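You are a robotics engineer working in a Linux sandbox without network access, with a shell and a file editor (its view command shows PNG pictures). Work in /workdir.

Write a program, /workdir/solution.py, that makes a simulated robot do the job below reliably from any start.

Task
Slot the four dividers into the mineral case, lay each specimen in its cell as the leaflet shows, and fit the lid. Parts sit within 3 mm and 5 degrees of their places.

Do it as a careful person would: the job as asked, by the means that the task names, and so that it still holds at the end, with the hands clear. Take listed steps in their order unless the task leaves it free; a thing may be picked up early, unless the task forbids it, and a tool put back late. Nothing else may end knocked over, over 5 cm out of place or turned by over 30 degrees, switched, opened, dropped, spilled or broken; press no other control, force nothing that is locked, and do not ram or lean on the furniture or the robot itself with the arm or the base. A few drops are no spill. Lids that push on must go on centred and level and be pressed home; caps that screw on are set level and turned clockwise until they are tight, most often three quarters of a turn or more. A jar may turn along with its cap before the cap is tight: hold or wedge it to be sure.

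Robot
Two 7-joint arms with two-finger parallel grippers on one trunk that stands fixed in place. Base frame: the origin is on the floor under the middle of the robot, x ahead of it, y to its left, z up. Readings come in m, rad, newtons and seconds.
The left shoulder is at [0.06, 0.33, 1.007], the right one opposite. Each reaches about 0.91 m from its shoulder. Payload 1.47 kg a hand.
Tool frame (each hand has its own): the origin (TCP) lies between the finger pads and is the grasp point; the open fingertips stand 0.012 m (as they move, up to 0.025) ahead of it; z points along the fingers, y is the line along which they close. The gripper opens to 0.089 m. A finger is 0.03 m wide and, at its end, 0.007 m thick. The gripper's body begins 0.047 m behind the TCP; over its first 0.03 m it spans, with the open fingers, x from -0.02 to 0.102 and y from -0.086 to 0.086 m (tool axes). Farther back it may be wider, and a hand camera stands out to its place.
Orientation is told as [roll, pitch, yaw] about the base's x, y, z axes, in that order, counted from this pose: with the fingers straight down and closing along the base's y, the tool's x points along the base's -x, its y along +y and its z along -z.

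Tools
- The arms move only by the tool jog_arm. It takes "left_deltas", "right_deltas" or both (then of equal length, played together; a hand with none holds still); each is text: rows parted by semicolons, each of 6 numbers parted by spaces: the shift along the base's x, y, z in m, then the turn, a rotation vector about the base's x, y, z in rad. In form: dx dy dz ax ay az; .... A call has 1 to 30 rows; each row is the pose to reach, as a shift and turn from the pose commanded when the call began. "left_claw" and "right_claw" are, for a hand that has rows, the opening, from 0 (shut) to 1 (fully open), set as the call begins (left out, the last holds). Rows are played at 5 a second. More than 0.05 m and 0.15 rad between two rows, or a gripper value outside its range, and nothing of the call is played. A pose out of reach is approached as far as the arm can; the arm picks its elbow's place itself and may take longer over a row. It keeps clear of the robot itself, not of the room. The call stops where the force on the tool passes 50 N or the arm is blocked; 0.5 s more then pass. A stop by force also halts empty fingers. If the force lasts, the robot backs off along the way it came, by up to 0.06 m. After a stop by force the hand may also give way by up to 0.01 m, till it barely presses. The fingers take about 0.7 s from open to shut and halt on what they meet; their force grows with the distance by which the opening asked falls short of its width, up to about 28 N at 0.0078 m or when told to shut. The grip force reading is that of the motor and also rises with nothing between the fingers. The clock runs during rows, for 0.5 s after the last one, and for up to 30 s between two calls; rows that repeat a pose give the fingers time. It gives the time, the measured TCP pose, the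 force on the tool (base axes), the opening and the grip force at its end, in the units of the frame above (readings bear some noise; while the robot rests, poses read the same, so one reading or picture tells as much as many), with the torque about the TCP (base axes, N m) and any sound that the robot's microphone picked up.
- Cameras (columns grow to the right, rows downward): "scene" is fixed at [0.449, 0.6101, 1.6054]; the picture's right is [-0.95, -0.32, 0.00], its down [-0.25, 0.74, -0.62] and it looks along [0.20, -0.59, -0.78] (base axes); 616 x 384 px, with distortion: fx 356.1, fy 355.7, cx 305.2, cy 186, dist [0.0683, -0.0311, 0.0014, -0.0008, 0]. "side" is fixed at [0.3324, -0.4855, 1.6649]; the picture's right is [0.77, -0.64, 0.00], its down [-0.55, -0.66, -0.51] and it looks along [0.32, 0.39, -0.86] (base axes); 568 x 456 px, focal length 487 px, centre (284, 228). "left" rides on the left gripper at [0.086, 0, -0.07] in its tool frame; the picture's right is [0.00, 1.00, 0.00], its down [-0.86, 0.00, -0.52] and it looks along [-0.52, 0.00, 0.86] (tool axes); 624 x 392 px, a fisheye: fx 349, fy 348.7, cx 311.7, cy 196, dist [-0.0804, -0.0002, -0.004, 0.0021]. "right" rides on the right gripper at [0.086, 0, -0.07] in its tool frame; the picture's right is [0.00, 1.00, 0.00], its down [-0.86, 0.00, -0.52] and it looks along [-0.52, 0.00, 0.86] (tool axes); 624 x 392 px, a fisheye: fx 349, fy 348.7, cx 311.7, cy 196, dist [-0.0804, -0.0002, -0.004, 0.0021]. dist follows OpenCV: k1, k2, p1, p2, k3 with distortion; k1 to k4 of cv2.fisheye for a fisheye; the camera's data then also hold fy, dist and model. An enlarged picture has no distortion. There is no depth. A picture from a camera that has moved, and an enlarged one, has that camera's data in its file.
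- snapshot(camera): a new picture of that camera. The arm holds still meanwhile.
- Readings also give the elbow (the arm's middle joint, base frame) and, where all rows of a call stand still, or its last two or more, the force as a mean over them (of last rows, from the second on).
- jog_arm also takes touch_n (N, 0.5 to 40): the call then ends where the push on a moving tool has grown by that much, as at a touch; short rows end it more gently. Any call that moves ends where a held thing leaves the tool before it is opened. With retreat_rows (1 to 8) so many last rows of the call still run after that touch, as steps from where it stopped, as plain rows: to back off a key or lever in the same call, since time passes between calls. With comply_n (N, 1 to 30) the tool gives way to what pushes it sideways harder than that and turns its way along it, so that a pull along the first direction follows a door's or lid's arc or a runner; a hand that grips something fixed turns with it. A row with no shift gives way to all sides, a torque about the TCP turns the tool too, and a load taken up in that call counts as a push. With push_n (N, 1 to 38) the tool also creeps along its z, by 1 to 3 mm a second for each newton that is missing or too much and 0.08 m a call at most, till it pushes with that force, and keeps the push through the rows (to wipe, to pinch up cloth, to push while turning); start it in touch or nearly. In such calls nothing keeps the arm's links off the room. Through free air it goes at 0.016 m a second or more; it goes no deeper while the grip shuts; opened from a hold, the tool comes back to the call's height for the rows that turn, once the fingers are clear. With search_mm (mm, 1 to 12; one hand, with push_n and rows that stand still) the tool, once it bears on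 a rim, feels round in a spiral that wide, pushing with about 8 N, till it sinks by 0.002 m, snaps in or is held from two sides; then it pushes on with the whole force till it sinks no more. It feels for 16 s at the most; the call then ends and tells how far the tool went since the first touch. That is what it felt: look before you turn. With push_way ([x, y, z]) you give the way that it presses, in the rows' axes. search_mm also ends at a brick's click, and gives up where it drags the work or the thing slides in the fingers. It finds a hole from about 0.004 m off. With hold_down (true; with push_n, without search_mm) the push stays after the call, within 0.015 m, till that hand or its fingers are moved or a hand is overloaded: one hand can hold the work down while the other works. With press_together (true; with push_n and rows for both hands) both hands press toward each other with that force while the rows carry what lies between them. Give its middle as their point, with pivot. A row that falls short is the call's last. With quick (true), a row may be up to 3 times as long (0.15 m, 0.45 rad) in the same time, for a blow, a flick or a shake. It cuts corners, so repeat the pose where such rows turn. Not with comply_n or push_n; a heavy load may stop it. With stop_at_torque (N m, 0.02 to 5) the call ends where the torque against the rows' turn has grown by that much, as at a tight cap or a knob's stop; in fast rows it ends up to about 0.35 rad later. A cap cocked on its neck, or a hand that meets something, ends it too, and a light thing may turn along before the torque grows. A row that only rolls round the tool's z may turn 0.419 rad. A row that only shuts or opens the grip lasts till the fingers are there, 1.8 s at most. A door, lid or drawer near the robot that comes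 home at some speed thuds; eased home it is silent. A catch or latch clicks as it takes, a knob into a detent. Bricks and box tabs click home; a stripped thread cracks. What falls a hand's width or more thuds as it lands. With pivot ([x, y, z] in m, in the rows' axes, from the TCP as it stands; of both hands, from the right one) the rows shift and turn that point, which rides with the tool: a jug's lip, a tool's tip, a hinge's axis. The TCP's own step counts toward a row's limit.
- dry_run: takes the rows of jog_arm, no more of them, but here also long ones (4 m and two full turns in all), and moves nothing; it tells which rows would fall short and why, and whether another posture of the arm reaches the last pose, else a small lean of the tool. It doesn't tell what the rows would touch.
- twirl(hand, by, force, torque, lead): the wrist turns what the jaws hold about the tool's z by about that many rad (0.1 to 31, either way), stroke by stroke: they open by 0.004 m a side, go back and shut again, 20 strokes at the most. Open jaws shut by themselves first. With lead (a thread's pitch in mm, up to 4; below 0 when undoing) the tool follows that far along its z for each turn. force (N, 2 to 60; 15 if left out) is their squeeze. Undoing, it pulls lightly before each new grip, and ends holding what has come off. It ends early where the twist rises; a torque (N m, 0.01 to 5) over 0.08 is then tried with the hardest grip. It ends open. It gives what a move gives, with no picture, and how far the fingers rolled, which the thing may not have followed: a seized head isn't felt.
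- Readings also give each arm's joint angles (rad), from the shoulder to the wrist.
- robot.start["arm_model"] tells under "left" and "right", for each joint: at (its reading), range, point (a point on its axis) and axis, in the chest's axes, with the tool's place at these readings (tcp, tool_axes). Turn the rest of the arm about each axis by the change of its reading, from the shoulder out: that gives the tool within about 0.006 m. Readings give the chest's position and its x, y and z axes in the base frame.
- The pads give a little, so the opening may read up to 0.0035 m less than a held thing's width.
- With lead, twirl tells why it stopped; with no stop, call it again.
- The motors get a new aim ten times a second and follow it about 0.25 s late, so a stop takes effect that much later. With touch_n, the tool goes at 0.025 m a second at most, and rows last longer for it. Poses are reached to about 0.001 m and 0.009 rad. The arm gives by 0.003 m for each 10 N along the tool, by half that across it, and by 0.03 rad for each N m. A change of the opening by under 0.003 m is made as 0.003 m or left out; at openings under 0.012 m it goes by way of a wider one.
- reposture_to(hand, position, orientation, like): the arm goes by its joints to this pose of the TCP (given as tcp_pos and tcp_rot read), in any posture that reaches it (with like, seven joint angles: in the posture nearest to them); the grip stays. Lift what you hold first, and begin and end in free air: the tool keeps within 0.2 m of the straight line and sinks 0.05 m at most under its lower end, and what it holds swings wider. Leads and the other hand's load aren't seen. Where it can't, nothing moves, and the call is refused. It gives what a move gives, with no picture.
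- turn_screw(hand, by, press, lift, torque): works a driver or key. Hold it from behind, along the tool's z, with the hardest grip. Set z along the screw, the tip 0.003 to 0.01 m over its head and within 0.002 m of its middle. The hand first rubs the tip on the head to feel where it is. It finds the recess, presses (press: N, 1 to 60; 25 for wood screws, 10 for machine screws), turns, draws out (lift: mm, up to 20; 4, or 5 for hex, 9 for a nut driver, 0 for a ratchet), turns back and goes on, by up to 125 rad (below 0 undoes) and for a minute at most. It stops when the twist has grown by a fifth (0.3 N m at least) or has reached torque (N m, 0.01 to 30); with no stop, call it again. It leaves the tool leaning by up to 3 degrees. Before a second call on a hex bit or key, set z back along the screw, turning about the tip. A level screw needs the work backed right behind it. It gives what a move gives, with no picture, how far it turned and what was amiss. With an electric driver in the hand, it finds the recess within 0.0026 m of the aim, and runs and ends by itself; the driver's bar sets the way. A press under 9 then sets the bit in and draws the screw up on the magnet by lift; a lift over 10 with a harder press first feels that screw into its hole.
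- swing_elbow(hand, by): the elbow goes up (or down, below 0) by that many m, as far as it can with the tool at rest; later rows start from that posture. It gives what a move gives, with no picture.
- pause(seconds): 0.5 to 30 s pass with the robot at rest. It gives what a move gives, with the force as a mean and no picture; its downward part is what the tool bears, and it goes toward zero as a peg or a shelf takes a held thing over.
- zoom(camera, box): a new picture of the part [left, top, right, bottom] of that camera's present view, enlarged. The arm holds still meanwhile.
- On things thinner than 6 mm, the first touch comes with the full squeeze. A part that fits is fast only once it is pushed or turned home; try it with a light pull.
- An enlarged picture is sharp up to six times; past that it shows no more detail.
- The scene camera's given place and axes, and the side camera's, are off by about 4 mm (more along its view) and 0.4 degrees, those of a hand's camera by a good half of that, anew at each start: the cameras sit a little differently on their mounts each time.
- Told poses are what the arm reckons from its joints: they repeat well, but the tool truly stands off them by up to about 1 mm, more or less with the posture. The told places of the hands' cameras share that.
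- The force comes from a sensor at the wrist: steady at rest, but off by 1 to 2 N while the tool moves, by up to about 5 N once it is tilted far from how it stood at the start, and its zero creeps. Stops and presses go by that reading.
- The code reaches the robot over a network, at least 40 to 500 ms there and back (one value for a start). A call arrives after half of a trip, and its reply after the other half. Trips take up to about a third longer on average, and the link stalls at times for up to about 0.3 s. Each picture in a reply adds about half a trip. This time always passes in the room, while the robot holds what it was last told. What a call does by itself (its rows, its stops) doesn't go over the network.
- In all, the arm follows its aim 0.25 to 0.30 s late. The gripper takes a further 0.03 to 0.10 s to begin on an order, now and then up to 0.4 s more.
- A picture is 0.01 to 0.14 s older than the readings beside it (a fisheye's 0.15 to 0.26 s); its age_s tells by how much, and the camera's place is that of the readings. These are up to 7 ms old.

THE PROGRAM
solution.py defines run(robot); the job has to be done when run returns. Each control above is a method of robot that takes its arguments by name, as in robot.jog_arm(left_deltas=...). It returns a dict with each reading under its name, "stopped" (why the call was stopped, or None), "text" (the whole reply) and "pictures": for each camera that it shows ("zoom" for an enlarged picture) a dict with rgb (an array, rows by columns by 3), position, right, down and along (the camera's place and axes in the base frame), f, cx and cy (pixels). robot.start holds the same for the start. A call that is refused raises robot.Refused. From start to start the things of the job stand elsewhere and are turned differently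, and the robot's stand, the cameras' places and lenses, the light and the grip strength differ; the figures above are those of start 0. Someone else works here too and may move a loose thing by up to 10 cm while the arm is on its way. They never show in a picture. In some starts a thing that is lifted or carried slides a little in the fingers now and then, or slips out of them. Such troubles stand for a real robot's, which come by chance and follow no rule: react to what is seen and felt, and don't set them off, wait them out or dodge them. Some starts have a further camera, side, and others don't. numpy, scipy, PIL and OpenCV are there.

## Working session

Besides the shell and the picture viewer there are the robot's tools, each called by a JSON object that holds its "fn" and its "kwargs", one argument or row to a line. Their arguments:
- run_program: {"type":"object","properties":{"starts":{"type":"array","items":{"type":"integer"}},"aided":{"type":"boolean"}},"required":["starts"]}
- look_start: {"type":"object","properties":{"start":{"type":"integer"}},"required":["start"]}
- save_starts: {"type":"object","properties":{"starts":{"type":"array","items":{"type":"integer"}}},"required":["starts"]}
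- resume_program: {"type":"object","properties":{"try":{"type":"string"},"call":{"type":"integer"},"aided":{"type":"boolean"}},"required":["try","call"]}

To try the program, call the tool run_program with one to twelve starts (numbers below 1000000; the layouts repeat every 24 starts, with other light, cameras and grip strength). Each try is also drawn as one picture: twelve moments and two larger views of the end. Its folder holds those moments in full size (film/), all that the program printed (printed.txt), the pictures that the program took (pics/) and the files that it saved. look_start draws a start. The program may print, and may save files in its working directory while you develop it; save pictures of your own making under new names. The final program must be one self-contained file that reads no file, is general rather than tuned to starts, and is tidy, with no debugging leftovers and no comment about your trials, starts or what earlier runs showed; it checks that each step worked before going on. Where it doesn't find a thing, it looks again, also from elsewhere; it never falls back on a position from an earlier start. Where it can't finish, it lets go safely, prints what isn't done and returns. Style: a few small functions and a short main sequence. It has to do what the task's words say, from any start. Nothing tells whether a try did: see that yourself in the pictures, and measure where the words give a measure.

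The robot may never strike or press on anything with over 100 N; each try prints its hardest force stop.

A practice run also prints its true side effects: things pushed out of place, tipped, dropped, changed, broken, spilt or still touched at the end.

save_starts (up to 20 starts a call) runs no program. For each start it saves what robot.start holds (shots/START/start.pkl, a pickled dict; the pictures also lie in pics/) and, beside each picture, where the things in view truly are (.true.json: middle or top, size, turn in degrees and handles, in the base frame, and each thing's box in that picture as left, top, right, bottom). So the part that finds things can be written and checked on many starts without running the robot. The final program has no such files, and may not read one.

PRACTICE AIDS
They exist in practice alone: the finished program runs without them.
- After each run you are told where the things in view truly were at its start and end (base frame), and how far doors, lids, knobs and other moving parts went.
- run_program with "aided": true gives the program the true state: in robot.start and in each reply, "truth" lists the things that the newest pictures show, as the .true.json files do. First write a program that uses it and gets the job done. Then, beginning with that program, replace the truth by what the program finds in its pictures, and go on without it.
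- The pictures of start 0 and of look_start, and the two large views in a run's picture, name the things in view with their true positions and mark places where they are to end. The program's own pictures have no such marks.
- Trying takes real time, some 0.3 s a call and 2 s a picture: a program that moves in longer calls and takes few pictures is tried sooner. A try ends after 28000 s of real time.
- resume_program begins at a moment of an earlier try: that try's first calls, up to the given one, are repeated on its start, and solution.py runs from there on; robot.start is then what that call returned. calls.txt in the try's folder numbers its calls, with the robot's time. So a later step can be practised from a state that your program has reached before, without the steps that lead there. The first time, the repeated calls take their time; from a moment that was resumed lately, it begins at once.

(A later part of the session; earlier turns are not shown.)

View /workdir/tmp/cut.png

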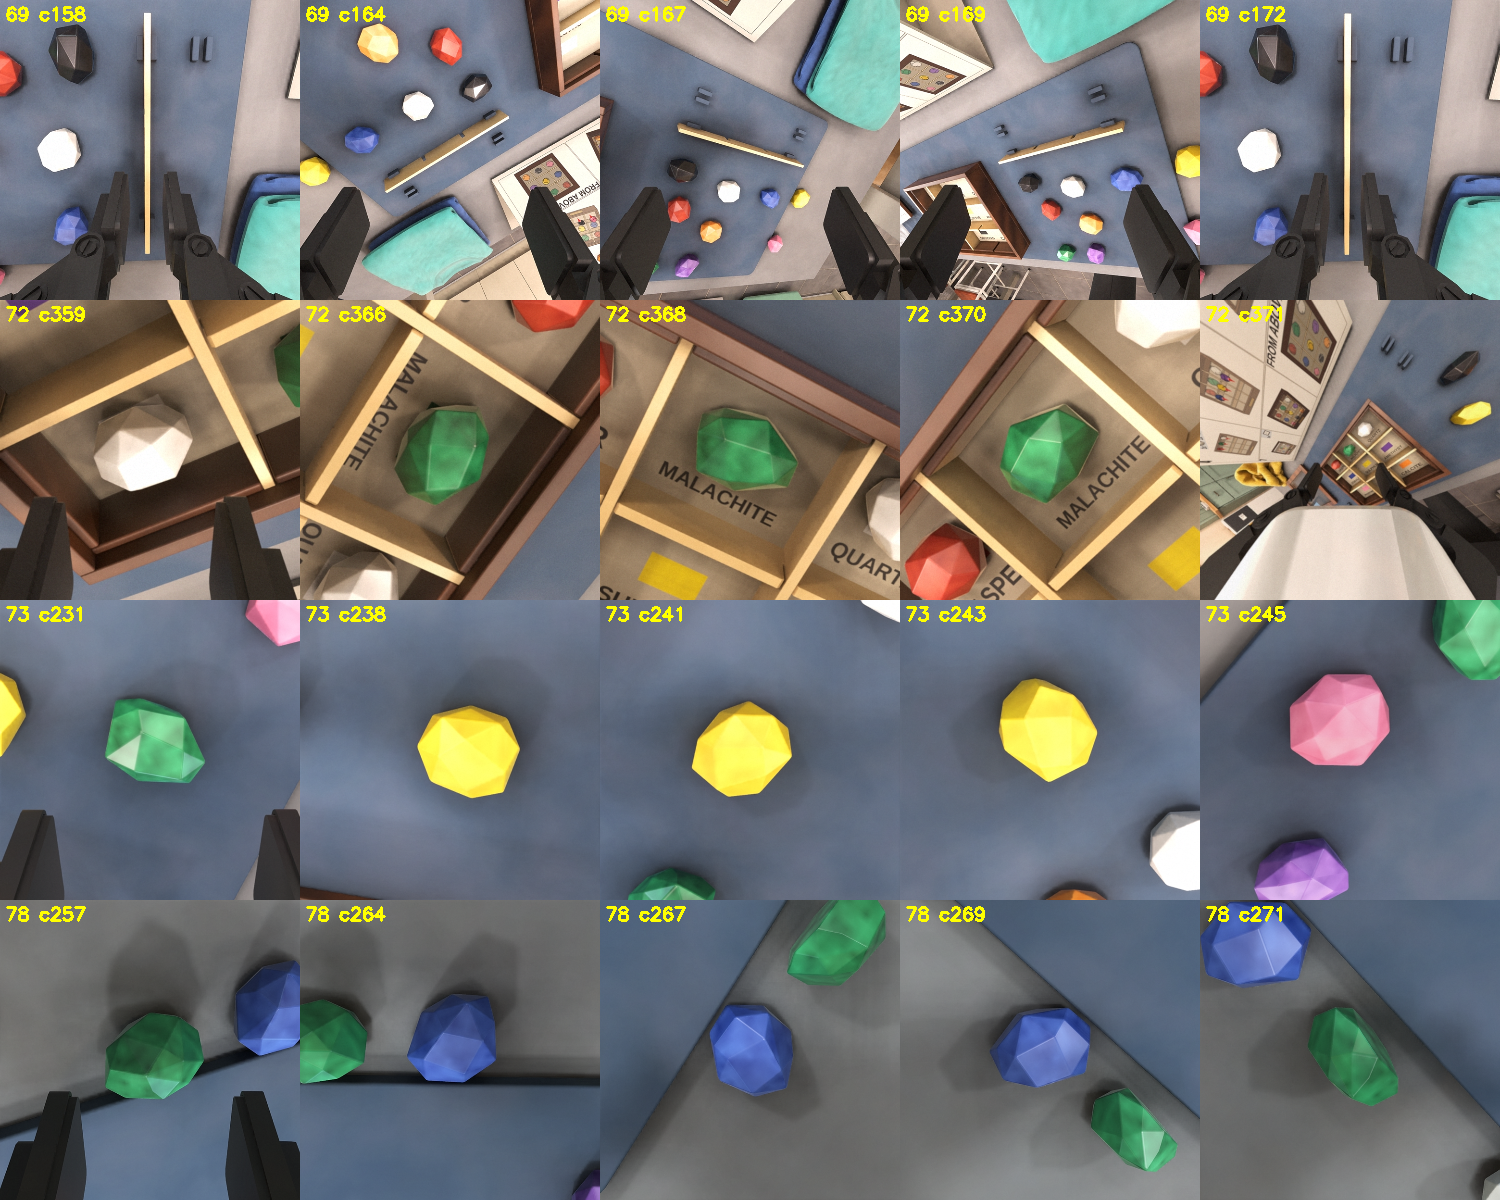

